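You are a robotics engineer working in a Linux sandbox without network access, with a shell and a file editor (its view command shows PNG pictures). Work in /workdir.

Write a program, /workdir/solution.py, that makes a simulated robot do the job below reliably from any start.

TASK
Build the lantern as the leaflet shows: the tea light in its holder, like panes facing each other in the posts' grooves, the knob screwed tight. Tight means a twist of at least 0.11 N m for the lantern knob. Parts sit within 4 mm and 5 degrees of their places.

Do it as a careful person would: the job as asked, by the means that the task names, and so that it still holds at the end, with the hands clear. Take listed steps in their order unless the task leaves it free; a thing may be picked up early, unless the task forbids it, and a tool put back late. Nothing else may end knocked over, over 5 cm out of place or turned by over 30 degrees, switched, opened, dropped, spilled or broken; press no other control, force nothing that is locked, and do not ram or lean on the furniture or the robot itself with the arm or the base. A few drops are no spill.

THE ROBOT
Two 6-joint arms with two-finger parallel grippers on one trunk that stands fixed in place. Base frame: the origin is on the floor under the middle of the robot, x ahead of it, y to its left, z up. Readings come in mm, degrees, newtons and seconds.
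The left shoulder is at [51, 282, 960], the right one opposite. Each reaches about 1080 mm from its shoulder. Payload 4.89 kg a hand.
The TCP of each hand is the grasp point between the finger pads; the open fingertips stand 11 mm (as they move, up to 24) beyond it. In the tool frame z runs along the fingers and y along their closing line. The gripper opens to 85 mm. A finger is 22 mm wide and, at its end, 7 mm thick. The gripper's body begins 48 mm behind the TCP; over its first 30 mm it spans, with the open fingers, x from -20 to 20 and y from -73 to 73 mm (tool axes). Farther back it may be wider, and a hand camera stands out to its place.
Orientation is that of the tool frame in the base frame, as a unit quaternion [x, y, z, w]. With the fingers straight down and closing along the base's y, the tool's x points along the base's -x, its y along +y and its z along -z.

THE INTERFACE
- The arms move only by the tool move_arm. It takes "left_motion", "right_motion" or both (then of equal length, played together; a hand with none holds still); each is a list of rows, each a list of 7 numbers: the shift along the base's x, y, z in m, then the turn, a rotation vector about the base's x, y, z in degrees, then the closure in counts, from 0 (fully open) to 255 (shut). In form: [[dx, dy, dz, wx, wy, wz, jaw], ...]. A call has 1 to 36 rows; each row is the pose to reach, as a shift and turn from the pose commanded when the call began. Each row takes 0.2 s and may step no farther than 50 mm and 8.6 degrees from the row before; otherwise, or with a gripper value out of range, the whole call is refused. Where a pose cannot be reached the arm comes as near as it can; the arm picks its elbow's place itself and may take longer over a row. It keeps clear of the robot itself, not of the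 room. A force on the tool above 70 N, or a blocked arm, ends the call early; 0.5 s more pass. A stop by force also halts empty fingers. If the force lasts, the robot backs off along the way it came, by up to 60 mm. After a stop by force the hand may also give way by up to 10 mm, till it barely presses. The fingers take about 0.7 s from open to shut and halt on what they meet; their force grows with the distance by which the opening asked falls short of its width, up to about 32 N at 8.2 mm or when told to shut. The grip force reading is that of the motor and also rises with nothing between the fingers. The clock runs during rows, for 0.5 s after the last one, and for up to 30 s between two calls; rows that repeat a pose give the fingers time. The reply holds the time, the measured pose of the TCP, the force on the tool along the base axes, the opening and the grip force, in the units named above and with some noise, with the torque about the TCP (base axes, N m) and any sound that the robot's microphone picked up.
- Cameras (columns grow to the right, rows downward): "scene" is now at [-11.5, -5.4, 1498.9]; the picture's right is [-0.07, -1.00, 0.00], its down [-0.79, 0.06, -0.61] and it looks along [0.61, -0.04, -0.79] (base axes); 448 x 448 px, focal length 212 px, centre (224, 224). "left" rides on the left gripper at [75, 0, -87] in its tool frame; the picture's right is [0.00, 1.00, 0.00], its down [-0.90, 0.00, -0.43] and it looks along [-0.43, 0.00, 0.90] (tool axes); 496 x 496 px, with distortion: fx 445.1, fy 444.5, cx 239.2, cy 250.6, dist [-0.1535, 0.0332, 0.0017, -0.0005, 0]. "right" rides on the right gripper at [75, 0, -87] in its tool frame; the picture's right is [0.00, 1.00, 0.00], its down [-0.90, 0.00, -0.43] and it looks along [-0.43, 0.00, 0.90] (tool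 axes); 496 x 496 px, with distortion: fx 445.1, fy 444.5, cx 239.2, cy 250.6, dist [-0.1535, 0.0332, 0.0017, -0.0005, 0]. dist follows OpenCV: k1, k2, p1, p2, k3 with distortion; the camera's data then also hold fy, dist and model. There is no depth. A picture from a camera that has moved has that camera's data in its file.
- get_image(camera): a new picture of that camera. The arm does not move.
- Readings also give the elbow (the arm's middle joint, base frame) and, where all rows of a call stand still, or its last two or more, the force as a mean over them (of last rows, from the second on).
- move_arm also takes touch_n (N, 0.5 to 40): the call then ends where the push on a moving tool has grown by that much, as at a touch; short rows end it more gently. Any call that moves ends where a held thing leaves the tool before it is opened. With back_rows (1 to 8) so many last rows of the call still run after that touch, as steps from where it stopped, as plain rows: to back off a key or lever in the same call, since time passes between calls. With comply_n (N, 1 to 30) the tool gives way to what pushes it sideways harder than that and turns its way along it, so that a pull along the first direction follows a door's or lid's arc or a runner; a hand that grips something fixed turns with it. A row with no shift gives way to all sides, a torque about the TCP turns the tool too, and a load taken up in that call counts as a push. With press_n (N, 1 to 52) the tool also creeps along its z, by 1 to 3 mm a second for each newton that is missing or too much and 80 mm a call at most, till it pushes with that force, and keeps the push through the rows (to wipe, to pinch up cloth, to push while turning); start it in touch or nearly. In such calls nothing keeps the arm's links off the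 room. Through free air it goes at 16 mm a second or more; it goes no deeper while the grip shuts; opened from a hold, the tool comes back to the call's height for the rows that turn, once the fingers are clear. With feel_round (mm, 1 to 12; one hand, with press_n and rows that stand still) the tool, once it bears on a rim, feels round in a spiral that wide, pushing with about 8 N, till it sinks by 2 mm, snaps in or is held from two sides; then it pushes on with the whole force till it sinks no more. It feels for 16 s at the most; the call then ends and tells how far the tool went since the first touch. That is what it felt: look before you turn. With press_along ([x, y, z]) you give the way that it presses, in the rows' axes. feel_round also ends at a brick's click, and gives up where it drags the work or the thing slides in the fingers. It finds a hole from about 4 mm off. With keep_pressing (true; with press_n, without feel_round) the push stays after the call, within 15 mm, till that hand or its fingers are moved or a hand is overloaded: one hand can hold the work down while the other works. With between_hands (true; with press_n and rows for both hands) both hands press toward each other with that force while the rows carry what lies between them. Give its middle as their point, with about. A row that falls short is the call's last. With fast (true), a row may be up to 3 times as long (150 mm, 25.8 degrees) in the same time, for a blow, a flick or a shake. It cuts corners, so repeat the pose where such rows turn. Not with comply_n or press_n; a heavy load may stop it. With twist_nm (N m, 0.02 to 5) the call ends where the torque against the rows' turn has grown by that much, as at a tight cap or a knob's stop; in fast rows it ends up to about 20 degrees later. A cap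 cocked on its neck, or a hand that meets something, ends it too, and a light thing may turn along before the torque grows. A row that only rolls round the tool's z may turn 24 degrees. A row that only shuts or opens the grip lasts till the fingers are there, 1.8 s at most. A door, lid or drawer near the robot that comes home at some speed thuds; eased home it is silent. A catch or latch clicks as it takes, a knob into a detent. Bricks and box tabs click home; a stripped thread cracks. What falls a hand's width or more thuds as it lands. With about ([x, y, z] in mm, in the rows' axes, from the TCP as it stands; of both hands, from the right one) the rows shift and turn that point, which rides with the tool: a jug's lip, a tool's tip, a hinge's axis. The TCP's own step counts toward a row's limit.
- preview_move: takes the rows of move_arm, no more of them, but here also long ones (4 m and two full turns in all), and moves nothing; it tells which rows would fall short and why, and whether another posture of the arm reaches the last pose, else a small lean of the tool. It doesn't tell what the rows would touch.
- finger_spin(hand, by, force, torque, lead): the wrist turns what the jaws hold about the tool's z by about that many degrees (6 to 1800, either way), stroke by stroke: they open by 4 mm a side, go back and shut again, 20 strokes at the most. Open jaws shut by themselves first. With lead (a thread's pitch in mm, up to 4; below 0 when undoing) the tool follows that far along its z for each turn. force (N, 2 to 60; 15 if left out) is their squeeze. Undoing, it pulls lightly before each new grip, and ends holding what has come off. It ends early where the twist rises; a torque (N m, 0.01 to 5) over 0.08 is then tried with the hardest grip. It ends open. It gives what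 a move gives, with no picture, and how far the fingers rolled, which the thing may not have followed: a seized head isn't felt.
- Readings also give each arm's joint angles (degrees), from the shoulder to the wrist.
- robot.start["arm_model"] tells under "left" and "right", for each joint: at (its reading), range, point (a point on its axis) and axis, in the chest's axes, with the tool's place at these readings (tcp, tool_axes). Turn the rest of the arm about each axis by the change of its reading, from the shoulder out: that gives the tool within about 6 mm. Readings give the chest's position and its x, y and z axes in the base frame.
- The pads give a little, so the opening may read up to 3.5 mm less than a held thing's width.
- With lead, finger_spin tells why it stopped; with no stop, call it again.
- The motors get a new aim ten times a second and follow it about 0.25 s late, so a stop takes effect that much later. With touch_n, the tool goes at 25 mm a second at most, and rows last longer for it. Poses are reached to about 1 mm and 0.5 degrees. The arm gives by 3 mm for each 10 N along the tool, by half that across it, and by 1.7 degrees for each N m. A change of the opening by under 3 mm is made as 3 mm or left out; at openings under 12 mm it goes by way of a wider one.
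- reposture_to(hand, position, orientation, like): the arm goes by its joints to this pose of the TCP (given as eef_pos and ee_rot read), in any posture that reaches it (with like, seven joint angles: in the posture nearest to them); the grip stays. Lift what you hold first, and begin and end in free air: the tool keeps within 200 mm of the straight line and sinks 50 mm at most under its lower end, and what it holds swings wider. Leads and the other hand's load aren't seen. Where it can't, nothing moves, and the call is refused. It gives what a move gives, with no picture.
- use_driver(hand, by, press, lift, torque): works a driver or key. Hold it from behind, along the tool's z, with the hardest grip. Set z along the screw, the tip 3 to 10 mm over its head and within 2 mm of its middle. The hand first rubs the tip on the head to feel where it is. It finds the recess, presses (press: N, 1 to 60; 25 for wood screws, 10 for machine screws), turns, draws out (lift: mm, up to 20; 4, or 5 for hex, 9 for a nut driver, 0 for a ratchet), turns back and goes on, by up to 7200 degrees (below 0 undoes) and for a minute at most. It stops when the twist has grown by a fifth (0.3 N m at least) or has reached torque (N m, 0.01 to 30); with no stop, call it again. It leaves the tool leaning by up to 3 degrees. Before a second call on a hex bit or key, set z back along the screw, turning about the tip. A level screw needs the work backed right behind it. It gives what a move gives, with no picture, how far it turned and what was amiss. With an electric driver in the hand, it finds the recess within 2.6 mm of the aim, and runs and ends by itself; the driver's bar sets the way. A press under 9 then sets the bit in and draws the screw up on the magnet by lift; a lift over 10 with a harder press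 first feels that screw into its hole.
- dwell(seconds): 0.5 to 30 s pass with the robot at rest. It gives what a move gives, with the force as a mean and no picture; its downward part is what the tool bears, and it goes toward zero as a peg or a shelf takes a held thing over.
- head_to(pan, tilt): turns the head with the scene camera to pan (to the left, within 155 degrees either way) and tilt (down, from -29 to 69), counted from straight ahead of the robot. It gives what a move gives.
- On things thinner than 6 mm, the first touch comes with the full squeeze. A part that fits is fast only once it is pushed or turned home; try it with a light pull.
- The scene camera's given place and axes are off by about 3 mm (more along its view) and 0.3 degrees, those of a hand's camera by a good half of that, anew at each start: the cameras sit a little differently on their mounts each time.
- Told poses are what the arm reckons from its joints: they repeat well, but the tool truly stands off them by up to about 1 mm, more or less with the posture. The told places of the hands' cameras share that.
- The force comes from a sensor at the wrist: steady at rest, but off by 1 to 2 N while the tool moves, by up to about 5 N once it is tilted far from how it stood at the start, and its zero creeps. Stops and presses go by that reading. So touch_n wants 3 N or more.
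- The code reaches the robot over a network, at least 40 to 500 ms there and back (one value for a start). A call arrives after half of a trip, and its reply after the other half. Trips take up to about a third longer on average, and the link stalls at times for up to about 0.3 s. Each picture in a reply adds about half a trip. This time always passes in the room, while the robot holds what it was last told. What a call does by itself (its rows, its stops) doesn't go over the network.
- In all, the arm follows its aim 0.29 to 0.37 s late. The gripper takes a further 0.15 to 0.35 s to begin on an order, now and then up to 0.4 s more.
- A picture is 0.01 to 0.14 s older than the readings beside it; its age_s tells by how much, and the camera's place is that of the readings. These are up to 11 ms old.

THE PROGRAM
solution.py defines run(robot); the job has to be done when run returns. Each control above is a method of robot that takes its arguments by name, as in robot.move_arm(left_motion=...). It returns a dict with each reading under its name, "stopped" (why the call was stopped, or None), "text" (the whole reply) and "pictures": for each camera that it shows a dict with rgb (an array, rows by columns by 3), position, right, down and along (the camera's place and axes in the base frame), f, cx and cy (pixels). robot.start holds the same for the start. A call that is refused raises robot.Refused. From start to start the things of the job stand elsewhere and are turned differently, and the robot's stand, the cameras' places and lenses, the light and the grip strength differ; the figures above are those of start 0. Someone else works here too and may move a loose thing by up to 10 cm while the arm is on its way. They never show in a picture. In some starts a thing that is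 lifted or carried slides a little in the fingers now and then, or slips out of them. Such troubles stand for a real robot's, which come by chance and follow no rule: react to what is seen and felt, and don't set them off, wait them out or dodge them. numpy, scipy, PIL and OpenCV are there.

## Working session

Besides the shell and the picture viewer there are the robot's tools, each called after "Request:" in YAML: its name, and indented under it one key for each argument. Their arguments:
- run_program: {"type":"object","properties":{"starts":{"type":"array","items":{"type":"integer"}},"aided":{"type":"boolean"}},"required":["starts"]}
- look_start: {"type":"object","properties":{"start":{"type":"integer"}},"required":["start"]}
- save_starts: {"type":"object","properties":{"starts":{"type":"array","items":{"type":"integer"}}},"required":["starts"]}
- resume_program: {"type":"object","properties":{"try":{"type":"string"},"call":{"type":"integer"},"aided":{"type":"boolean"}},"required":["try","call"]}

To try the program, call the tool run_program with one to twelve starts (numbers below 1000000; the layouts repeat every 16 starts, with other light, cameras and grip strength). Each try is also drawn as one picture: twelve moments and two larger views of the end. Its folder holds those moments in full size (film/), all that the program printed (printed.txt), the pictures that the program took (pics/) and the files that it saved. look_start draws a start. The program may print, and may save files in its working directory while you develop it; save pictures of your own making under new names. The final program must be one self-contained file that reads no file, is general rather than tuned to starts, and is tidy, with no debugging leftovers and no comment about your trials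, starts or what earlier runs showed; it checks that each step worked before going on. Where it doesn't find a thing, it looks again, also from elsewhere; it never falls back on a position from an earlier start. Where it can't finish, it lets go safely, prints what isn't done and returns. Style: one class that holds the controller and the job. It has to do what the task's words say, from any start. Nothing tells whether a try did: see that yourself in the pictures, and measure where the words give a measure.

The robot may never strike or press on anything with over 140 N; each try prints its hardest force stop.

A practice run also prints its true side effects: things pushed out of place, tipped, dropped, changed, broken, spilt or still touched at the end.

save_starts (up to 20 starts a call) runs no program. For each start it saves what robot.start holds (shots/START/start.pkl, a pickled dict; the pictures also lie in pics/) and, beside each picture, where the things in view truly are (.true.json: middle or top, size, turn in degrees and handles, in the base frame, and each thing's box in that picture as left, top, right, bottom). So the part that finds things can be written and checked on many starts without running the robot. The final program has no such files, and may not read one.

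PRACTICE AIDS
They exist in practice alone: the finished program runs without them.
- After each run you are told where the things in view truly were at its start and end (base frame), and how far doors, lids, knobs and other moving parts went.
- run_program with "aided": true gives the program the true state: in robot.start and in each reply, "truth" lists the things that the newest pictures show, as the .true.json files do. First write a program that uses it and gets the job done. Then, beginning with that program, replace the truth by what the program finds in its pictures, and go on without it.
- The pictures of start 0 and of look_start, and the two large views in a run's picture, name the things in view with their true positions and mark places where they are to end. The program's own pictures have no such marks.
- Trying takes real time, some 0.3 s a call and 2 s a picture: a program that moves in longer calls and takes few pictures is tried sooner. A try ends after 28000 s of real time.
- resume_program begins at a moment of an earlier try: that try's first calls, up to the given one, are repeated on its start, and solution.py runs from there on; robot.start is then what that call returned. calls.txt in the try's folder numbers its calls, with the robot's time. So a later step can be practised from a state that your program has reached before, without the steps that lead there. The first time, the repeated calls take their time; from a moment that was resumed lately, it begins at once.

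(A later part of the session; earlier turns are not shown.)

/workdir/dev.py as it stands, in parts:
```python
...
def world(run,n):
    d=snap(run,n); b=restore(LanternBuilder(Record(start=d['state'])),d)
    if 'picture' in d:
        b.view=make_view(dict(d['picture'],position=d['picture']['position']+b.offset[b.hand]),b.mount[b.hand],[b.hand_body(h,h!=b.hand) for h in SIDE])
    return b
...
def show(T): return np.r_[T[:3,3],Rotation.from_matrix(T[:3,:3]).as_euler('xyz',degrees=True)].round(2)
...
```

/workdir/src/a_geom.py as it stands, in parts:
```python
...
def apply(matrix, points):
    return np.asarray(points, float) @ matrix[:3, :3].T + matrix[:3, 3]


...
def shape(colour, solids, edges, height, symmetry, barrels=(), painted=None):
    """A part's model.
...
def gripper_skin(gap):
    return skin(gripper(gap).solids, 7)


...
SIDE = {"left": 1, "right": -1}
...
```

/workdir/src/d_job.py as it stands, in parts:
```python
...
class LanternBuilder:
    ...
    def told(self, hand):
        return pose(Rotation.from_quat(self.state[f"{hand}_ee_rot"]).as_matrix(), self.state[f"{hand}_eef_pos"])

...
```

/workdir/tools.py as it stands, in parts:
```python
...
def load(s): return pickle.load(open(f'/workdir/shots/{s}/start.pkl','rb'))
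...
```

View /workdir/runs/023_start95/film.png

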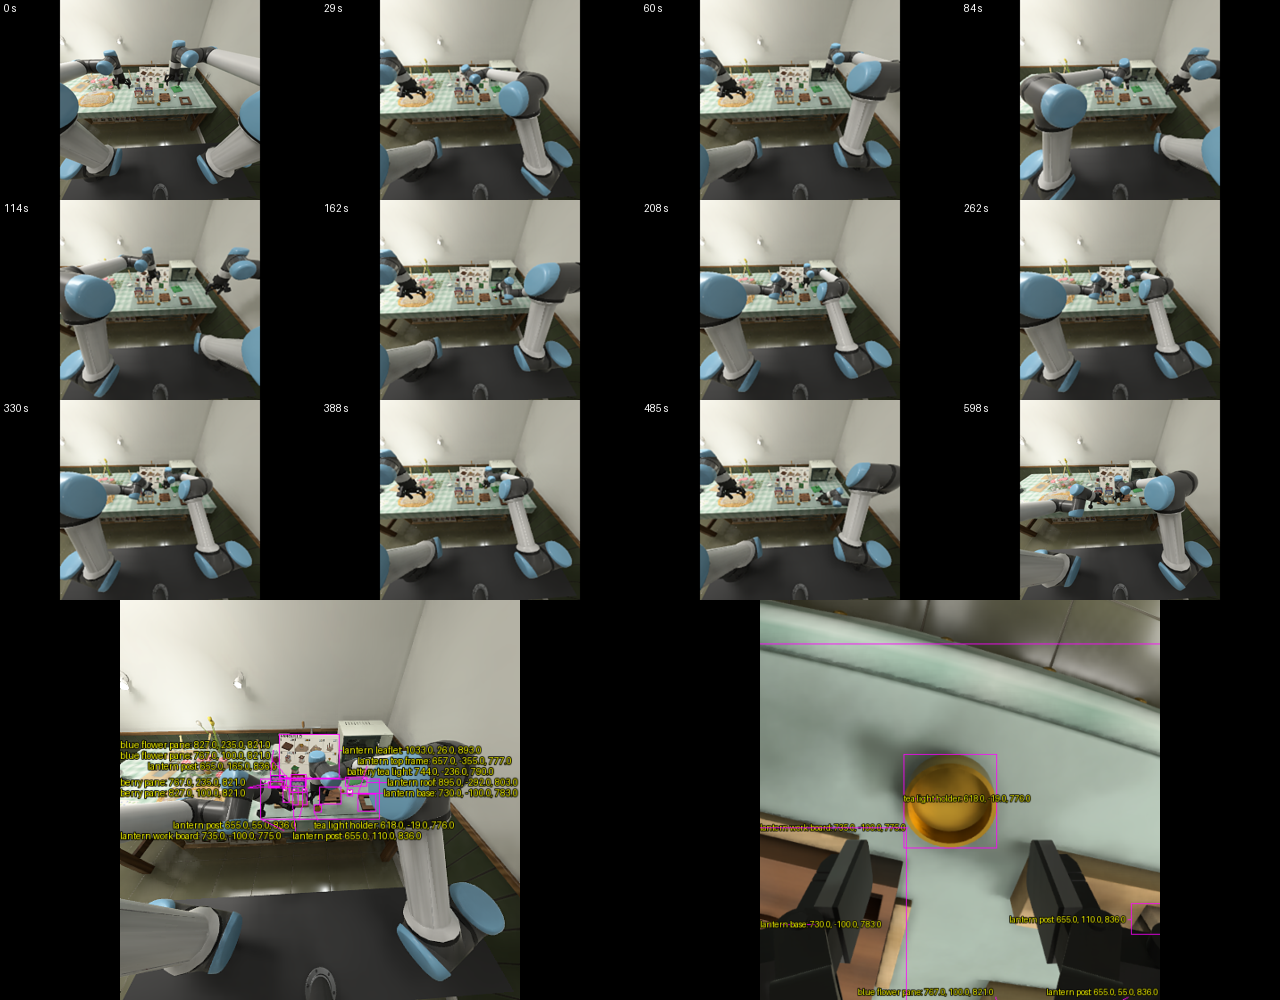

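```bash
cd /workdir; cat tmp/q6.py; cat r.sh; head -40 runs/023_start95/log.txt | cut -c1-200; ls runs/023_start95/pics | head -5; ls runs/023_start95/film
```

```text
from dev import *
import sys
sheet(sys.argv[1],[int(x) for x in sys.argv[2:]],size=330,cols=4)
#!/bin/bash
cd /workdir; PYTHONPATH=/workdir:$PYTHONPATH python3 "$@"
[118] c50 v19 == mark survey real 151
[118] c50 v19 == mark take050 real 151
[118] c50 v19 plan knob right 8 [ 876.98 -126.69  803.57 -179.18    8.27 -164.88] [ 879.67 -126.48  768.88    0.      0.      0.  ]
[144] c54 v20 sight knob 0.94 [-0.52 -0.14 -0.33  0.    0.35  0.  ]
[145] c56 v21 sight knob 0.96 [-0.01  0.57 -0.15  0.68 -0.55 -0.  ]
[149] c59 v22 sight knob 0.95 [ 0.42  0.15 -0.13  0.23 -0.01  0.  ]
[153] c61 v22 gap 27.5 27.4 [876.6, -127.0, 838.3]
   !! 63 None ['heard: thud']
[161] c65 v22 DROPPED knob
[161] c65 v22 MISHAP RuntimeError: dropped for the test 0.0 [708.2, -214.9, 896.6]
[161] c65 v22 == mark mishap065 real 187
[170] c72 v24 FOUND knob [ 706.62 -251.16  758.27   -0.18   -0.3     0.  ] moved [ -17.65  -44.32 -107.91]
[170] c72 v24 placed knob 0.59 [-173.06 -124.67  -10.6    -0.18   -0.3    -0.  ]
[170] c72 v24 == mark take072 real 199
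[170] c72 v24 plan knob right 10 [ 706.44 -251.05  793.15 -179.66    0.08 -135.  ] [ 879.67 -126.48  768.88    0.      0.    -30.  ]
[179] c75 v25 sight knob 0.86 [-0.25  0.92  0.27  0.71 -0.5  -0.01]
[180] c77 v26 sight knob 0.83 [-0.02  0.22  0.02  0.19  0.13  0.  ]
[184] c80 v27 sight knob 0.79 [ 0.45  0.05  0.04  0.   -0.64  0.  ]
[188] c82 v27 gap 28.2 27.5 [706.3, -250.0, 828.6]
[195] c86 v29 grip 0.8 [-0.7  -1.39 -0.59  0.19  0.27 -0.02] off [-0.08  0.01  0.  ] at [ 0.7  -0.79 33.11 -0.28  0.38  0.07]
[197] c89 v31 grip 0.77 [ 0.48  0.09 -0.14  0.01 -1.06 -0.21] off [ 0.01  0.   -0.  ] at [-0.03 -0.4  17.47  0.62 -0.97  0.28]
[204] c92 v31 tap from [ 0.34 -0.17  9.16] to [-0.06  0.23 -7.64] [-1.2, 0.4, -0.1]
[204] c94 v33 grip 0.77 [-0.21  0.06  0.18  0.02 -0.25 -0.18] off [ 0.02 -0.   -0.  ] at [ 0.04  0.44 -7.83  0.34 -0.2   0.35]
[208] c98 v35 placed knob 0.76 [ 0.67 -0.49 -9.01  0.79 -0.78  0.34]
[208] c98 v35 == mark take098 real 251
[208] c98 v35 plan knob right 8 [ 876.96 -128.08  794.52  179.99    9.11 -164.65] [ 879.67 -126.48  768.88    0.      0.    -30.  ]
[214] c101 v36 sight knob 0.85 [ 0.26  0.06 -0.05  0.31 -0.15 -0.01]
[216] c103 v37 sight knob 0.89 [ 0.18  0.03 -0.26 -0.1  -0.09  0.01]
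[219] c106 v38 sight knob 0.79 [-0.31  0.12 -0.06  0.07  0.33  0.  ]
[223] c108 v38 gap 28.2 26.4 [878.6, -127.8, 829.6]
[229] c112 v40 grip 0.78 [-0.54 -1.13 -0.02 -0.03  0.43 -0.03] off [-0.38  0.   -0.02] at [ 0.76 -0.61 32.82 -0.55  0.28 -0.12]
[231] c115 v42 grip 0.75 [-0.25 -0.08  0.52 -0.04 -0.81  0.09] off [-0.1   0.   -0.01] at [ 0.39  0.65 16.08  0.68 -0.49 -0.3 ]
[238] c118 v42 tap from [0.21 0.32 9.16] to [ 0.11 -0.08 -6.94] [-0.2, 0.3, -0.1]
[238] c120 v44 grip 0.74 [ 0.28 -0.07 -0.36 -0.03  0.86  0.01] off [0.07 0.   0.  ] at [-0.29 -0.54 -6.64 -0.46  0.28 -0.21]
[241] c124 v46 placed knob 0.77 [-0.41 -0.55 -9.38  0.2  -0.53 -0.21]
[241] c124 v46 == mark take124 real 298
[241] c124 v46 plan knob right 8 [ 876.29 -127.33  794.18 -179.77    8.52 -165.17] [ 879.67 -126.48  768.88    0.      0.    -30.  ]
[247] c127 v47 sight knob 0.86 [-0.02  0.16 -0.32  0.28 -0.46 -0.01]
[249] c129 v48 sight knob 0.9 [ 0.54  0.21 -0.03  0.2  -0.05  0.  ]
[253] c132 v49 sight knob 0.8 [-0.52  0.1  -0.04 -0.32  0.65  0.01]
000_left.json
000_left.png
000_right.json
000_right.png
000_scene.json
00_0s.png
01_29s.png
02_60s.png
03_84s.png
04_114s.png
05_162s.png
06_208s.png
07_262s.png
08_330s.png
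09_388s.png
10_485s.png
11_598s.png
```

```bash
cd /workdir; cat dev.py; ls shots | head -30; python3 - <<'E'
import json,glob
for s in range(16):
    f=glob.glob(f'shots/{s}/**/*scene.true.json',recursive=True)
    if not f: continue
    d=json.load(open(f[0]))
    d=d if isinstance(d,list) else d.get('things',d)
    for t in d:
        if 'leaflet' in t['name'] or 'base' in t['name'] or 'board' in t['name']: print(s,{k:v for k,v in t.items() if k!='box'})
E
```

```text
from tools import *
import time, glob
for f in ('a_geom','b_vision','c_plan','d_job','z_dev'): exec(compile(open(f'/workdir/src/{f}.py').read(),f,'exec'))
def rundir(run): return sorted(glob.glob(f'/workdir/runs/{run}*'))[-1]
def hands_of(r,own):
    out=[]
    for h in ('left','right'):
        t,R=toolpose(r,h); g=gripper(round(r[h+'_finger_gap']))
        out.append(Record(pose=pose(R,t),solids=g.fingers if h==own else g.solids))
    return out
def xview(run,n,own,mount=np.eye(4)):
    p,r,_=xp(run,n); return make_view(p,mount,hands_of(r,own))
def snap(run,n): return pickle.load(open(f'{rundir(run)}/'+(f'v{n:03d}.pkl' if isinstance(n,int) else n+'.pkl'),'rb'))
def world(run,n):
    d=snap(run,n); b=restore(LanternBuilder(Record(start=d['state'])),d)
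    if 'picture' in d:
        b.view=make_view(dict(d['picture'],position=d['picture']['position']+b.offset[b.hand]),b.mount[b.hand],[b.hand_body(h,h!=b.hand) for h in SIDE])
    return b
def draw(view,things,bodies,k=2,crop=True,margin=15,gamma=1):
    im=up((255*(view.image/255)**gamma).astype(np.uint8),k); allp=[]
    for t in things:
        f=edges_in_view(view,t,bodies,3)
        if not f: continue
        m,w=nearest_edges(f,1.0); px=project(view,f.points)[0]; allp.append(px)
        for (u,v),a,b in zip(px,m,w):
            cv2.circle(im,(int(((u+.5)*k-.5)*16),int(((v+.5)*k-.5)*16)),12,(0,255,0) if abs(a)<1.2 and b>.2 else (255,0,255),-1,cv2.LINE_AA,4)
    if crop and allp:
        a=np.vstack(allp); lo=np.maximum(a.min(0)-margin,0).astype(int)*k; hi=(a.max(0)+margin).astype(int)*k
        im=im[lo[1]:hi[1],lo[0]:hi[0]]
    return np.ascontiguousarray(im[::-1,::-1])
def fitsize(im,s):
    k=s/max(im.shape[:2]); return cv2.resize(im,None,fx=k,fy=k,interpolation=cv2.INTER_AREA if k<1 else cv2.INTER_CUBIC)
def show(T): return np.r_[T[:3,3],Rotation.from_matrix(T[:3,:3]).as_euler('xyz',degrees=True)].round(2)
def sheet(run,ns,size=280,cols=4,marks=False,out='tmp/a.png'):
    ims=[]
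    for n in ns:
        b=world(run,n)
        im=fitsize(draw(b.view,b.parts() if marks else [],b.bodies(),k=2,crop=False),size)
        cv2.putText(im,str(n),(3,14),0,.5,(255,255,0),1); ims.append(im)
    save(out,grid(ims,cols))
from scipy.optimize import minimize
def fitdims(views,make,x0,T,bodies=()):
    def cost(x):
        t=Record(shape=Record(edges=np.vstack(make(x)[0]),barrels=make(x)[1]),solids=T.solids,pose=T.pose)
        s=[]
        for v in views:
            f=edges_in_view(v,t,list(bodies),1)
            if f: s.append(np.sqrt(f.contrast[:,2]))
        return -np.concatenate(s).mean()
    x0=np.array(x0,float)
    r=minimize(cost,x0,method='Nelder-Mead',options=dict(initial_simplex=np.vstack([x0,x0+np.eye(len(x0))*.5]),xatol=.02,fatol=1e-3))
    return r.x.round(2),round(r.fun,2)
def wrap(d): return (d+180)%360-180
0
1
10
11
12
13
14
15
2
3
4
5
6
7
8
9
0 {'name': 'lantern base', 'centre': [730.0, -100.0, 783.0], 'size': [132.0, 132.0, 28.0], 'yaw': -90.0, 'tilt': 0, 'foot_top_z': [769.0, 797.0]}
0 {'name': 'lantern work board', 'centre': [735.0, -100.0, 775.0], 'size': [840.0, 330.0, 31.0], 'yaw': -90.0, 'tilt': 0, 'foot_top_z': [760.0, 791.0]}
1 {'name': 'lantern base', 'centre': [830.0, -200.0, 783.0], 'size': [132.0, 132.0, 28.0], 'yaw': -90.0, 'tilt': 0, 'foot_top_z': [769.0, 797.0]}
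1 {'name': 'lantern work board', 'centre': [835.0, -200.0, 775.0], 'size': [840.0, 330.0, 31.0], 'yaw': -90.0, 'tilt': 0, 'foot_top_z': [760.0, 791.0]}
2 {'name': 'lantern base', 'centre': [780.0, -100.0, 783.0], 'size': [132.0, 132.0, 28.0], 'yaw': -90.0, 'tilt': 0, 'foot_top_z': [769.0, 797.0]}
2 {'name': 'lantern work board', 'centre': [785.0, -100.0, 775.0], 'size': [840.0, 330.0, 31.0], 'yaw': -90.0, 'tilt': 0, 'foot_top_z': [760.0, 791.0]}
3 {'name': 'lantern base', 'centre': [730.0, -150.0, 783.0], 'size': [132.0, 132.0, 28.0], 'yaw': -90.0, 'tilt': 0, 'foot_top_z': [769.0, 797.0]}
3 {'name': 'lantern work board', 'centre': [735.0, -150.0, 775.0], 'size': [840.0, 330.0, 31.0], 'yaw': -90.0, 'tilt': 0, 'foot_top_z': [760.0, 791.0]}
4 {'name': 'lantern base', 'centre': [680.0, 0.0, 783.0], 'size': [132.0, 132.0, 28.0], 'yaw': -90.0, 'tilt': 0, 'foot_top_z': [769.0, 797.0]}
4 {'name': 'lantern work board', 'centre': [685.0, 0.0, 775.0], 'size': [840.0, 330.0, 31.0], 'yaw': -90.0, 'tilt': 0, 'foot_top_z': [760.0, 791.0]}
5 {'name': 'lantern base', 'centre': [680.0, -100.0, 783.0], 'size': [132.0, 132.0, 28.0], 'yaw': -90.0, 'tilt': 0, 'foot_top_z': [769.0, 797.0]}
5 {'name': 'lantern work board', 'centre': [685.0, -100.0, 775.0], 'size': [840.0, 330.0, 31.0], 'yaw': -90.0, 'tilt': 0, 'foot_top_z': [760.0, 791.0]}
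6 {'name': 'lantern base', 'centre': [780.0, -100.0, 783.0], 'size': [132.0, 132.0, 28.0], 'yaw': -90.0, 'tilt': 0, 'foot_top_z': [769.0, 797.0]}
6 {'name': 'lantern work board', 'centre': [785.0, -100.0, 775.0], 'size': [840.0, 330.0, 31.0], 'yaw': -90.0, 'tilt': 0, 'foot_top_z': [760.0, 791.0]}
7 {'name': 'lantern base', 'centre': [780.0, 0.0, 783.0], 'size': [132.0, 132.0, 28.0], 'yaw': -90.0, 'tilt': 0, 'foot_top_z': [769.0, 797.0]}
8 {'name': 'lantern base', 'centre': [830.0, -150.0, 783.0], 'size': [132.0, 132.0, 28.0], 'yaw': -90.0, 'tilt': 0, 'foot_top_z': [769.0, 797.0]}
8 {'name': 'lantern work board', 'centre': [835.0, -150.0, 775.0], 'size': [840.0, 330.0, 31.0], 'yaw': -90.0, 'tilt': 0, 'foot_top_z': [760.0, 791.0]}
9 {'name': 'lantern base', 'centre': [680.0, -50.0, 783.0], 'size': [132.0, 132.0, 28.0], 'yaw': -90.0, 'tilt': 0, 'foot_top_z': [769.0, 797.0]}
9 {'name': 'lantern work board', 'centre': [685.0, -50.0, 775.0], 'size': [840.0, 330.0, 31.0], 'yaw': -90.0, 'tilt': 0, 'foot_top_z': [760.0, 791.0]}
10 {'name': 'lantern base', 'centre': [780.0, -50.0, 783.0], 'size': [132.0, 132.0, 28.0], 'yaw': -90.0, 'tilt': 0, 'foot_top_z': [769.0, 797.0]}
11 {'name': 'lantern base', 'centre': [730.0, -100.0, 783.0], 'size': [132.0, 132.0, 28.0], 'yaw': -90.0, 'tilt': 0, 'foot_top_z': [769.0, 797.0]}
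11 {'name': 'lantern work board', 'centre': [735.0, -100.0, 775.0], 'size': [840.0, 330.0, 31.0], 'yaw': -90.0, 'tilt': 0, 'foot_top_z': [760.0, 791.0]}
12 {'name': 'lantern base', 'centre': [730.0, -100.0, 783.0], 'size': [132.0, 132.0, 28.0], 'yaw': -90.0, 'tilt': 0, 'foot_top_z': [769.0, 797.0]}
12 {'name': 'lantern work board', 'centre': [735.0, -100.0, 775.0], 'size': [840.0, 330.0, 31.0], 'yaw': -90.0, 'tilt': 0, 'foot_top_z': [760.0, 791.0]}
13 {'name': 'lantern base', 'centre': [780.0, 0.0, 783.0], 'size': [132.0, 132.0, 28.0], 'yaw': -90.0, 'tilt': 0, 'foot_top_z': [769.0, 797.0]}
13 {'name': 'lantern work board', 'centre': [785.0, 0.0, 775.0], 'size': [840.0, 330.0, 31.0], 'yaw': -90.0, 'tilt': 0, 'foot_top_z': [760.0, 791.0]}
14 {'name': 'lantern base', 'centre': [730.0, -100.0, 783.0], 'size': [132.0, 132.0, 28.0], 'yaw': -90.0, 'tilt': 0, 'foot_top_z': [769.0, 797.0]}
14 {'name': 'lantern work board', 'centre': [735.0, -100.0, 775.0], 'size': [840.0, 330.0, 31.0], 'yaw': -90.0, 'tilt': 0, 'foot_top_z': [760.0, 791.0]}
15 {'name': 'lantern base', 'centre': [730.0, -100.0, 783.0], 'size': [132.0, 132.0, 28.0], 'yaw': -90.0, 'tilt': 0, 'foot_top_z': [769.0, 797.0]}
15 {'name': 'lantern work board', 'centre': [735.0, -100.0, 775.0], 'size': [840.0, 330.0, 31.0], 'yaw': -90.0, 'tilt': 0, 'foot_top_z': [760.0, 791.0]}
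```

```bash
cd /workdir; sed -n 1,12p runs/023_start95/calls.txt | cut -c1-300; wc -l runs/023_start95/calls.txt
```

```text
1 3.6 s move_arm
2 6.4 s move_arm
3 10.0 s move_arm
4 10.1 s get_image
5 12.9 s move_arm
6 13.0 s get_image
7 16.9 s move_arm
8 17.0 s get_image
9 22.4 s move_arm
10 23.9 s move_arm
11 24.0 s get_image
12 28.8 s move_arm
363 runs/023_start95/calls.txt
```

```bash
cd /workdir; grep -l leaflet -r shots/*/ --include=*.true.json | head; python3 - <<'E'
import json,glob
for f in sorted(glob.glob('shots/*/**/*.true.json',recursive=True)):
    d=json.load(open(f))
    d=d if isinstance(d,list) else d.get('things',d)
    for t in d:
        if 'leaf' in t['name']: print(f,{k:v for k,v in t.items() if k!='box'})
E
cat > tmp/q7.py <<'E'
from dev import *
import sys
run=sys.argv[1]
for n in range(1,200):
    try: b=world(run,n)
    except Exception: break
    out=[]
    for h in SIDE:
        p=apply(b.told(h),gripper_skin(round(b.state[h+'_finger_gap'])))
        k=p[:,0].argmax()
        low=p[p[:,2]<1030]
        out.append((h,p[k].round(0), low[low[:,0].argmax()].round(0) if len(low) else None))
    if max(o[1][0] for o in out)>900: print(n,b.hand,out)
E
./r.sh tmp/q7.py 023_start95
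```

```text
4 right [('left', array([ 487.,  410., 1223.]), None), ('right', array([ 903., -325., 1213.]), array([ 859., -178., 1026.]))]
20 right [('left', array([ 486.,  448., 1185.]), None), ('right', array([ 925., -134.,  971.]), array([ 925., -134.,  971.]))]
21 right [('left', array([ 486.,  448., 1186.]), None), ('right', array([ 925., -134.,  920.]), array([ 925., -134.,  920.]))]
22 right [('left', array([ 486.,  448., 1185.]), None), ('right', array([ 925., -134.,  896.]), array([ 925., -134.,  896.]))]
28 left [('left', array([699., 100., 995.]), array([699., 100., 995.])), ('right', array([ 940., -130.,  959.]), array([ 940., -130.,  959.]))]
29 right [('left', array([699., 100., 995.]), array([699., 100., 995.])), ('right', array([ 940., -130.,  959.]), array([ 940., -130.,  959.]))]
30 left [('left', array([699., 100., 995.]), array([699., 100., 995.])), ('right', array([ 938., -129.,  906.]), array([ 938., -129.,  906.]))]
31 right [('left', array([699., 100., 995.]), array([699., 100., 995.])), ('right', array([ 938., -129.,  906.]), array([ 938., -129.,  906.]))]
32 left [('left', array([699., 100., 994.]), array([699., 100., 994.])), ('right', array([ 941., -129.,  918.]), array([ 941., -129.,  918.]))]
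33 right [('left', array([699., 100., 994.]), array([699., 100., 994.])), ('right', array([ 941., -129.,  918.]), array([ 941., -129.,  918.]))]
34 left [('left', array([699., 100., 994.]), array([699., 100., 994.])), ('right', array([ 941., -129.,  968.]), array([ 941., -129.,  968.]))]
35 right [('left', array([699., 100., 994.]), array([699., 100., 994.])), ('right', array([ 941., -129.,  968.]), array([ 941., -129.,  968.]))]
36 right [('left', array([ 486.,  411., 1224.]), None), ('right', array([ 925., -134.,  962.]), array([ 925., -134.,  962.]))]
37 right [('left', array([ 486.,  411., 1224.]), None), ('right', array([ 926., -134.,  911.]), array([ 926., -134.,  911.]))]
38 right [('left', array([ 486.,  411., 1224.]), None), ('right', array([ 926., -134.,  886.]), array([ 926., -134.,  886.]))]
39 left [('left', array([699., 100., 996.]), array([699., 100., 996.])), ('right', array([ 926., -133.,  929.]), array([ 926., -133.,  929.]))]
40 right [('left', array([699., 100., 996.]), array([699., 100., 996.])), ('right', array([ 926., -133.,  929.]), array([ 926., -133.,  929.]))]
41 left [('left', array([699.,  99., 996.]), array([699.,  99., 996.])), ('right', array([ 925., -133.,  913.]), array([ 925., -133.,  913.]))]
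42 right [('left', array([699.,  99., 996.]), array([699.,  99., 996.])), ('right', array([ 925., -133.,  913.]), array([ 925., -133.,  913.]))]
43 left [('left', array([699.,  99., 996.]), array([699.,  99., 996.])), ('right', array([ 925., -133.,  889.]), array([ 925., -133.,  889.]))]
44 right [('left', array([699.,  99., 996.]), array([699.,  99., 996.])), ('right', array([ 925., -133.,  889.]), array([ 925., -133.,  889.]))]
45 left [('left', array([699.,  99., 996.]), array([699.,  99., 996.])), ('right', array([ 926., -133.,  939.]), array([ 926., -133.,  939.]))]
46 right [('left', array([699.,  99., 996.]), array([699.,  99., 996.])), ('right', array([ 926., -133.,  939.]), array([ 926., -133.,  939.]))]
47 right [('left', array([ 486.,  449., 1186.]), None), ('right', array([ 925., -134.,  961.]), array([ 925., -134.,  961.]))]
48 right [('left', array([ 486.,  449., 1186.]), None), ('right', array([ 925., -134.,  911.]), array([ 925., -134.,  911.]))]
49 right [('left', array([ 486.,  449., 1186.]), None), ('right', array([ 925., -133.,  886.]), array([ 925., -133.,  886.]))]
50 left [('left', array([699., 100., 996.]), array([699., 100., 996.])), ('right', array([ 926., -133.,  929.]), array([ 926., -133.,  929.]))]
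51 right [('left', array([699., 100., 996.]), array([699., 100., 996.])), ('right', array([ 926., -133.,  929.]), array([ 926., -133.,  929.]))]
52 left [('left', array([699., 100., 995.]), array([699., 100., 995.])), ('right', array([ 927., -134.,  912.]), array([ 927., -134.,  912.]))]
53 right [('left', array([699., 100., 995.]), array([699., 100., 995.])), ('right', array([ 927., -134.,  912.]), array([ 927., -134.,  912.]))]
54 left [('left', array([699., 100., 995.]), array([699., 100., 995.])), ('right', array([ 926., -133.,  888.]), array([ 926., -133.,  888.]))]
55 right [('left', array([699., 100., 995.]), array([699., 100., 995.])), ('right', array([ 926., -133.,  888.]), array([ 926., -133.,  888.]))]
56 left [('left', array([699., 100., 995.]), array([699., 100., 995.])), ('right', array([ 927., -134.,  938.]), array([ 927., -134.,  938.]))]
57 right [('left', array([699., 100., 995.]), array([699., 100., 995.])), ('right', array([ 927., -134.,  938.]), array([ 927., -134.,  938.]))]
58 right [('left', array([ 486.,  449., 1186.]), None), ('right', array([ 925., -135.,  961.]), array([ 925., -135.,  961.]))]
59 right [('left', array([ 486.,  449., 1186.]), None), ('right', array([ 925., -135.,  911.]), array([ 925., -135.,  911.]))]
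60 right [('left', array([ 486.,  449., 1186.]), None), ('right', array([ 926., -134.,  886.]), array([ 926., -134.,  886.]))]
61 left [('left', array([699.,  99., 996.]), array([699.,  99., 996.])), ('right', array([ 926., -134.,  929.]), array([ 926., -134.,  929.]))]
62 right [('left', array([699.,  99., 996.]), array([699.,  99., 996.])), ('right', array([ 926., -134.,  929.]), array([ 926., -134.,  929.]))]
63 left [('left', array([699.,  99., 995.]), array([699.,  99., 995.])), ('right', array([ 927., -132.,  912.]), array([ 927., -132.,  912.]))]
64 right [('left', array([699.,  99., 995.]), array([699.,  99., 995.])), ('right', array([ 927., -132.,  912.]), array([ 927., -132.,  912.]))]
65 left [('left', array([699.,  99., 995.]), array([699.,  99., 995.])), ('right', array([ 927., -133.,  889.]), array([ 927., -133.,  889.]))]
66 right [('left', array([699.,  99., 995.]), array([699.,  99., 995.])), ('right', array([ 927., -133.,  889.]), array([ 927., -133.,  889.]))]
67 left [('left', array([699.,  99., 995.]), array([699.,  99., 995.])), ('right', array([ 928., -133.,  939.]), array([ 928., -133.,  939.]))]
68 right [('left', array([699.,  99., 995.]), array([699.,  99., 995.])), ('right', array([ 928., -133.,  939.]), array([ 928., -133.,  939.]))]
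69 right [('left', array([ 486.,  411., 1224.]), None), ('right', array([ 926., -135.,  961.]), array([ 926., -135.,  961.]))]
70 right [('left', array([ 486.,  411., 1224.]), None), ('right', array([ 926., -135.,  911.]), array([ 926., -135.,  911.]))]
71 right [('left', array([ 486.,  411., 1224.]), None), ('right', array([ 926., -135.,  886.]), array([ 926., -135.,  886.]))]
72 left [('left', array([699.,  99., 995.]), array([699.,  99., 995.])), ('right', array([ 927., -134.,  929.]), array([ 927., -134.,  929.]))]
73 right [('left', array([699.,  99., 995.]), array([699.,  99., 995.])), ('right', array([ 927., -134.,  929.]), array([ 927., -134.,  929.]))]
74 left [('left', array([699.,  99., 995.]), array([699.,  99., 995.])), ('right', array([ 927., -133.,  913.]), array([ 927., -133.,  913.]))]
75 right [('left', array([699.,  99., 995.]), array([699.,  99., 995.])), ('right', array([ 927., -133.,  913.]), array([ 927., -133.,  913.]))]
76 left [('left', array([699.,  99., 995.]), array([699.,  99., 995.])), ('right', array([ 926., -133.,  889.]), array([ 926., -133.,  889.]))]
77 right [('left', array([699.,  99., 995.]), array([699.,  99., 995.])), ('right', array([ 926., -133.,  889.]), array([ 926., -133.,  889.]))]
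78 left [('left', array([699.,  99., 995.]), array([699.,  99., 995.])), ('right', array([ 927., -133.,  939.]), array([ 927., -133.,  939.]))]
79 right [('left', array([699.,  99., 995.]), array([699.,  99., 995.])), ('right', array([ 927., -133.,  939.]), array([ 927., -133.,  939.]))]
80 right [('left', array([ 486.,  411., 1224.]), None), ('right', array([ 925., -135.,  961.]), array([ 925., -135.,  961.]))]
81 right [('left', array([ 486.,  449., 1186.]), None), ('right', array([ 925., -135.,  911.]), array([ 925., -135.,  911.]))]
82 right [('left', array([ 486.,  449., 1186.]), None), ('right', array([ 925., -135.,  887.]), array([ 925., -135.,  887.]))]
83 left [('left', array([699.,  99., 996.]), array([699.,  99., 996.])), ('right', array([ 927., -134.,  929.]), array([ 927., -134.,  929.]))]
84 right [('left', array([699.,  99., 996.]), array([699.,  99., 996.])), ('right', array([ 927., -134.,  929.]), array([ 927., -134.,  929.]))]
85 left [('left', array([699.,  99., 995.]), array([699.,  99., 995.])), ('right', array([ 925., -133.,  914.]), array([ 925., -133.,  914.]))]
86 right [('left', array([699.,  99., 995.]), array([699.,  99., 995.])), ('right', array([ 925., -133.,  914.]), array([ 925., -133.,  914.]))]
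87 left [('left', array([699.,  99., 995.]), array([699.,  99., 995.])), ('right', array([ 926., -133.,  890.]), array([ 926., -133.,  890.]))]
88 right [('left', array([699.,  99., 995.]), array([699.,  99., 995.])), ('right', array([ 926., -133.,  890.]), array([ 926., -133.,  890.]))]
89 left [('left', array([699.,  99., 995.]), array([699.,  99., 995.])), ('right', array([ 926., -133.,  939.]), array([ 926., -133.,  939.]))]
90 right [('left', array([699.,  99., 995.]), array([699.,  99., 995.])), ('right', array([ 926., -133.,  939.]), array([ 926., -133.,  939.]))]
91 right [('left', array([ 486.,  449., 1186.]), None), ('right', array([ 926., -137.,  961.]), array([ 926., -137.,  961.]))]
92 right [('left', array([ 486.,  449., 1186.]), None), ('right', array([ 927., -136.,  911.]), array([ 927., -136.,  911.]))]
93 right [('left', array([ 486.,  449., 1186.]), None), ('right', array([ 927., -136.,  887.]), array([ 927., -136.,  887.]))]
122 right [('left', array([ 486.,  449., 1186.]), None), ('right', array([ 920., -147.,  947.]), array([ 920., -147.,  947.]))]
123 right [('left', array([ 486.,  449., 1186.]), None), ('right', array([ 919., -147.,  896.]), array([ 919., -147.,  896.]))]
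124 right [('left', array([ 486.,  449., 1186.]), None), ('right', array([ 919., -147.,  881.]), array([ 919., -147.,  881.]))]
```

```bash
cd /workdir; python3 - <<'E'
import cv2,glob,numpy as np
fs=sorted(glob.glob('runs/023_start95/film/*.png'))
ims=[]
for f in fs:
    im=cv2.imread(f); print(f,im.shape)
    s=im.shape[0]/448
    c=im[int(130*s):int(230*s),int(160*s):int(280*s)]
    c=cv2.resize(c,(360,300),interpolation=cv2.INTER_CUBIC); cv2.putText(c,f.split('/')[-1],(3,14),0,.5,(0,0,255),1); ims.append(c)
cv2.imwrite('tmp/a.png',np.vstack([np.hstack(ims[i:i+4]) for i in (0,4,8)]))
E
```

```text
runs/023_start95/film/00_0s.png (400, 640, 3)
runs/023_start95/film/01_29s.png (400, 640, 3)
runs/023_start95/film/02_60s.png (400, 640, 3)
runs/023_start95/film/03_84s.png (400, 640, 3)
runs/023_start95/film/04_114s.png (400, 640, 3)
runs/023_start95/film/05_162s.png (400, 640, 3)
runs/023_start95/film/06_208s.png (400, 640, 3)
runs/023_start95/film/07_262s.png (400, 640, 3)
runs/023_start95/film/08_330s.png (400, 640, 3)
runs/023_start95/film/09_388s.png (400, 640, 3)
runs/023_start95/film/10_485s.png (400, 640, 3)
runs/023_start95/film/11_598s.png (400, 640, 3)
```

View /workdir/tmp/a.png

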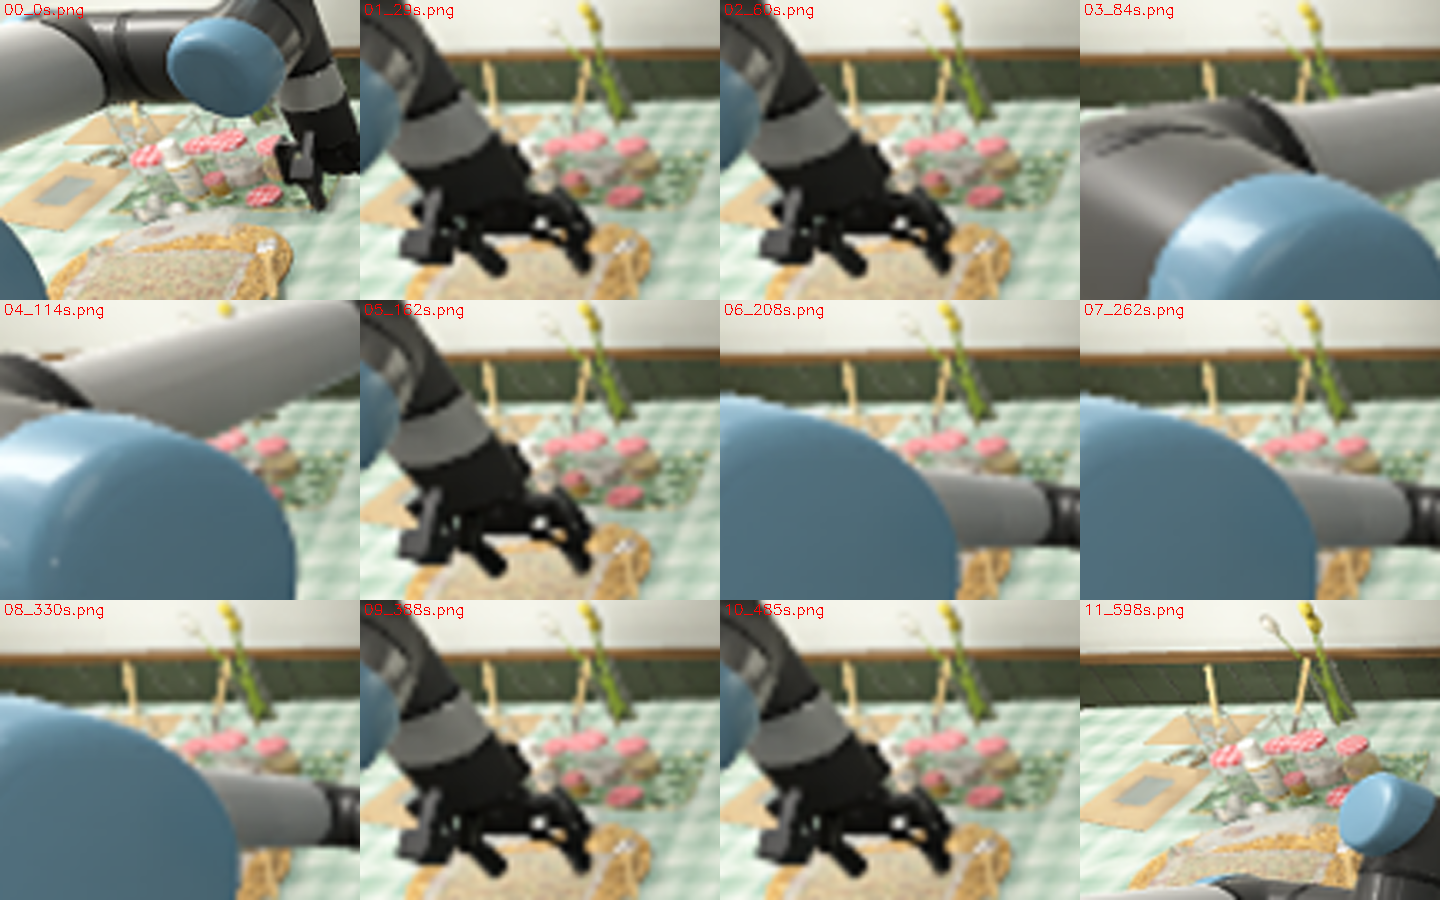

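```bash
cd /workdir; python3 - <<'E'
import cv2,glob,numpy as np
fs=sorted(glob.glob('runs/023_start95/film/*.png'))
ims=[]
for f in fs:
    im=cv2.imread(f)
    c=im[120:195,265:365]
    c=cv2.resize(c,(320,240),interpolation=cv2.INTER_CUBIC); cv2.putText(c,f.split('/')[-1],(3,14),0,.5,(0,0,255),1); ims.append(c)
cv2.imwrite('tmp/a.png',np.vstack([np.hstack(ims[i:i+4]) for i in (0,4,8)]))
E
```

```text
(no output)
```

View /workdir/tmp/a.png

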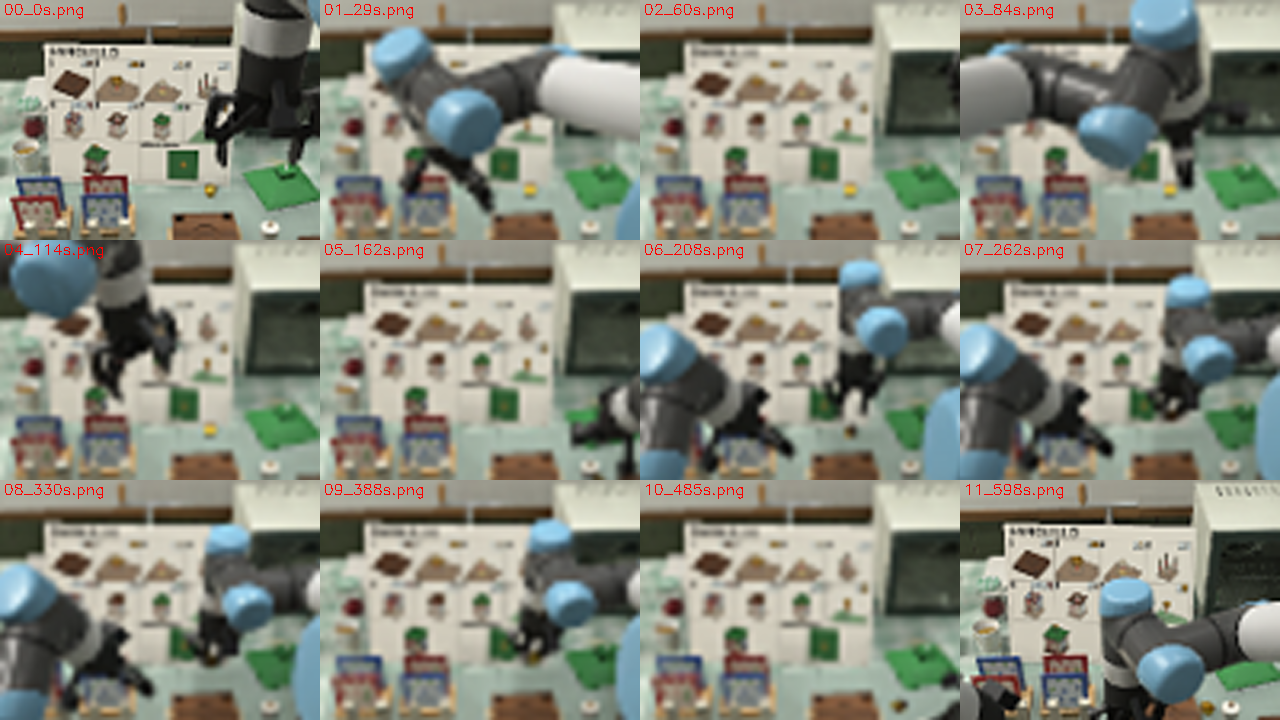

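```bash
cd /workdir; python3 - <<'E'
import cv2,glob,numpy as np
fs=sorted(glob.glob('runs/023_start95/film/*.png'))
ims=[]
for f in (fs[0],fs[10],fs[11]):
    im=cv2.imread(f)
    c=im[125:185,270:350]
    c=cv2.resize(c,(480,360),interpolation=cv2.INTER_CUBIC); cv2.putText(c,f.split('/')[-1],(3,14),0,.5,(0,0,255),1); ims.append(c)
cv2.imwrite('tmp/a.png',np.hstack(ims))
E
sed -n 325,363p runs/023_start95/calls.txt | tr '\n' ';'; ./r.sh tmp/q7.py 023_start95 | tail -3
cat > tmp/q8.py <<'E'
from dev import *
for n in range(117,133):
    b=world('023_start95',n); print(n,b.hand,show(b.told('left')),show(b.told('right')))
E
./r.sh tmp/q8.py
```

```text
325 543.6 s move_arm;326 545.4 s move_arm;327 548.0 s move_arm;328 549.3 s move_arm;329 551.3 s move_arm;330 552.9 s move_arm;331 554.6 s move_arm;332 556.2 s move_arm;333 560.0 s move_arm;334 561.3 s move_arm;335 561.4 s get_image;336 563.7 s move_arm;337 563.8 s get_image;338 567.3 s move_arm;339 570.3 s move_arm;340 570.4 s get_image;341 571.7 s move_arm;342 571.8 s get_image;343 572.9 s move_arm;344 574.9 s move_arm;345 575.0 s get_image;346 577.4 s move_arm;347 579.1 s move_arm;348 582.2 s move_arm;349 585.8 s move_arm;350 585.9 s get_image;351 586.0 s get_image;352 587.8 s move_arm;353 587.9 s get_image;354 588.1 s get_image;355 589.9 s move_arm;356 591.0 s move_arm;357 594.0 s move_arm;358 594.1 s get_image;359 594.3 s get_image;360 596.2 s move_arm;361 597.7 s move_arm;362 597.8 s get_image;363 598.0 s get_image;122 right [('left', array([ 486.,  449., 1186.]), None), ('right', array([ 920., -147.,  947.]), array([ 920., -147.,  947.]))]
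123 right [('left', array([ 486.,  449., 1186.]), None), ('right', array([ 919., -147.,  896.]), array([ 919., -147.,  896.]))]
124 right [('left', array([ 486.,  449., 1186.]), None), ('right', array([ 919., -147.,  881.]), array([ 919., -147.,  881.]))]
117 right [ 428.9   430.   1100.9   180.      0.23  179.89] [ 619.4   -20.3   861.3   179.83   -0.19 -149.98]
118 right [ 429.    429.9  1100.8   180.      0.23  179.89] [ 618.8   -20.4   810.5   179.91   -0.33 -149.87]
119 right [ 429.    429.9  1100.8   180.      0.23  179.89] [ 618.9   -20.4   795.6   179.94   -0.22 -149.87]
120 right [ 429.    429.9  1100.8   180.      0.23  179.89] [ 722.2  -211.9  1047.7   179.79   -9.76  179.79]
121 right [ 428.8   430.   1100.8   180.      0.23  179.89] [ 681.9  -141.7  1047.2   179.79   -9.76  179.79]
122 right [ 429.    429.9  1100.8   180.      0.23  179.89] [ 860.2  -142.6   862.    179.67    0.16 -165.07]
123 right [ 428.9   429.9  1100.8   180.      0.23  179.89] [ 859.   -142.5   811.    179.67    0.16 -165.07]
124 right [ 429.    429.9  1100.8   180.      0.23  179.89] [ 859.   -142.7   795.7   179.67    0.16 -165.07]
125 left [487.8  124.8  978.7  179.67  35.15 135.  ] [ 619.6   -20.8   827.5   179.77    0.03 -165.07]
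126 right [487.8  124.8  978.7  179.67  35.15 135.  ] [ 619.6   -20.8   827.5   179.77    0.03 -165.07]
127 left [487.9  124.9  978.4  179.84  35.09 135.05] [ 619.6   -19.1   812.3   179.77    0.03 -165.07]
128 right [487.9  124.9  978.4  179.84  35.09 135.05] [ 619.6   -19.1   812.3   179.77    0.03 -165.07]
129 left [487.9  124.9  978.4  179.84  35.09 135.05] [ 618.5   -19.2   795.9   179.77    0.03 -165.07]
130 right [487.9  124.9  978.4  179.84  35.09 135.05] [ 618.5   -19.2   795.9   179.77    0.03 -165.07]
131 left [487.9  124.8  978.4  179.84  35.09 135.05] [ 618.4   -19.2   845.9   179.77    0.03 -165.07]
132 right [487.9  124.8  978.4  179.84  35.09 135.05] [ 618.4   -19.2   845.9   179.77    0.03 -165.07]
```

View /workdir/tmp/a.png

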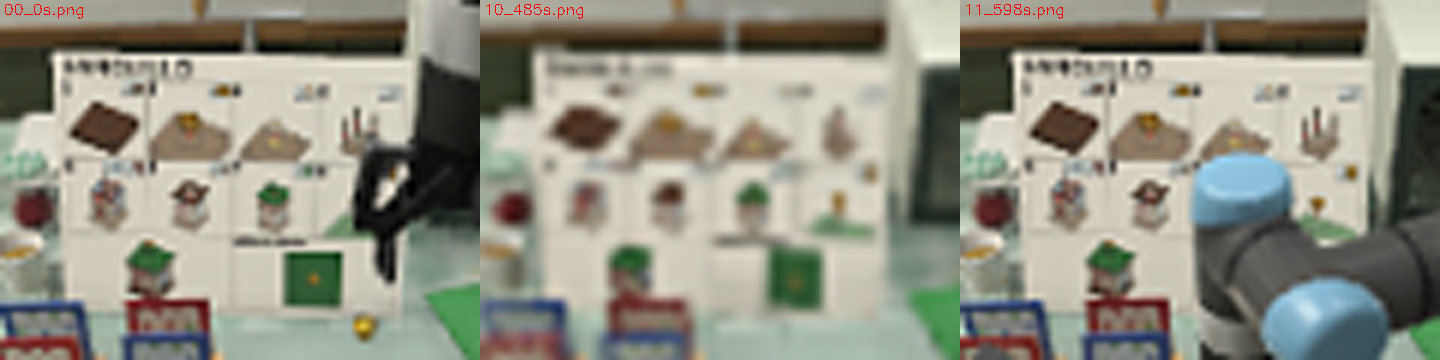

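```bash
cd /workdir; for f in runs/0{0,1}*/log.txt runs/022*/log.txt runs/023*/log.txt; do grep -H -A6 -E "MISHAP.*(slipped|not well)" $f | grep -E "MISHAP|FOUND|placed" | head -3 | cut -c1-190; done
```

```text
runs/014_start56/log.txt:[212] c114 v44 MISHAP RuntimeError: a part slipped out of the fingers 0.0 [929.9, -78.2, 838.3]
runs/014_start56/log.txt-[219] c120 v46 FOUND knob [932.66 -82.2  769.02  -0.44   0.29  -0.  ] moved [  0.22  -4.27 -33.96]
runs/014_start56/log.txt-[219] c120 v46 placed knob 0.96 [236.    20.42   0.41  -0.44   0.29  -0.  ]
runs/015_start64/log.txt:[232] c119 v44 MISHAP RuntimeError: a part slipped out of the fingers 0.0 [734.3, -34.8, 1052.6]
runs/015_start65/log.txt:[792] c398 v148 MISHAP RuntimeError: a part slipped out of the fingers 0.0 [756.3, -404.0, 957.7]
runs/015_start65/log.txt-[799] c404 v150 FOUND frame [ 754.96 -455.73  769.32   -0.66    0.33   -0.73] moved [  -0.99   -0.26 -161.44]
runs/015_start65/log.txt-[799] c404 v150 placed frame 0.89 [ -73.29 -255.99 -130.92   -0.67    0.3    -0.48]
runs/015_start75/log.txt:[653] c387 v143 MISHAP RuntimeError: a part slipped out of the fingers 0.0 [896.6, -400.1, 1002.5]
runs/015_start75/log.txt-[660] c393 v145 FOUND roof [ 924.63 -398.03  765.02    3.16    6.4    27.16] moved [  27.69    1.07 -172.79]
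runs/015_start75/log.txt-[660] c393 v145 placed roof 0.7 [ 193.68 -297.87 -144.33    3.16    6.4    27.15]
runs/017_start81/log.txt:[1212] c651 v236 MISHAP RuntimeError: a part slipped out of the fingers 0.0 [925.3, -455.2, 868.0]
runs/017_start81/log.txt-[1224] c658 v238 FOUND roof [ 924.97 -454.95  768.05   -0.08    0.08   -0.36] moved [  0.22  -0.02 -34.54]
runs/017_start81/log.txt-[1224] c658 v238 placed roof 0.92 [  95.72 -254.47 -141.09   -0.08    0.08   -0.27]
runs/017_start82/log.txt:[249] c116 v44 MISHAP RuntimeError: a part slipped out of the fingers 0.0 [776.0, 7.7, 1051.4]
runs/017_start82/log.txt-[259] c123 v46 FOUND post [ 759.8    32.61  768.13    0.11    0.03 -132.23] moved [ -16.48   24.7  -160.  ]
runs/017_start82/log.txt-[259] c123 v46 placed post 0.93 [ 69.55 -82.82  -6.11   0.3    0.18  47.91]
runs/017_start83/log.txt:[233] c115 v44 MISHAP RuntimeError: a part slipped out of the fingers 0.0 [786.2, -215.8, 884.1]
runs/017_start83/log.txt-[242] c122 v46 FOUND knob [ 830.71 -141.59  769.41    0.27    0.17   -0.  ] moved [ 44.67  73.85 -79.78]
runs/017_start83/log.txt-[242] c122 v46 placed knob 0.64 [ 45.48 161.35   0.33   0.27   0.17  14.99]
runs/017_start88/log.txt:[361] c201 v77 MISHAP RuntimeError: a part slipped out of the fingers 0.0 [773.8, -96.8, 944.9]
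runs/017_start88/log.txt-[370] c210 v81 FOUND post [751.   -85.07 768.93  -0.04  -0.13 -88.26] moved [-28.18  19.96  -7.13]
runs/017_start88/log.txt-[370] c210 v81 placed post 0.85 [-15.99 -29.02  -6.11   0.09  -0.08   1.79]
runs/018_start91/log.txt:[151] c62 v22 MISHAP RuntimeError: a part slipped out of the fingers 32.0 [729.6, -99.9, 852.4]
runs/018_start91/log.txt-[154] c66 v24 placed holder 0.97 [-0.26 -0.58 -0.02  0.06 -0.13  0.93]
runs/018_start91/log.txt:[168] c76 v27 MISHAP RuntimeError: a part slipped out of the fingers 0.0 [625.6, -46.5, 840.4]
runs/022_start92/log.txt:[294] c142 v55 MISHAP RuntimeError: a part slipped out of the fingers 0.0 [734.7, -35.6, 971.9]
runs/022_start92/log.txt-[304] c149 v57 FOUND post [713.5   17.97 768.48  -0.03   0.09 137.33] moved [-21.38  53.77 -80.29]
runs/022_start92/log.txt-[304] c149 v57 placed post 0.29 [168.89  66.56  -5.77  -0.11   0.02  47.49]
runs/023_start89/log.txt:[161] c60 v22 MISHAP RuntimeError: a part slipped out of the fingers 0.0 [691.6, -118.7, 891.5]
runs/023_start89/log.txt-[171] c67 v24 FOUND knob [770.76 -74.3  776.03 -14.7   81.4  -15.62] moved [ 68.65  45.41 -82.83]
runs/023_start89/log.txt-[171] c67 v24 placed knob 0.41 [-27.9  -32.71   6.76 -14.7   81.4  -15.63]grep: runs/00*/log.txt: No such file or directory
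```

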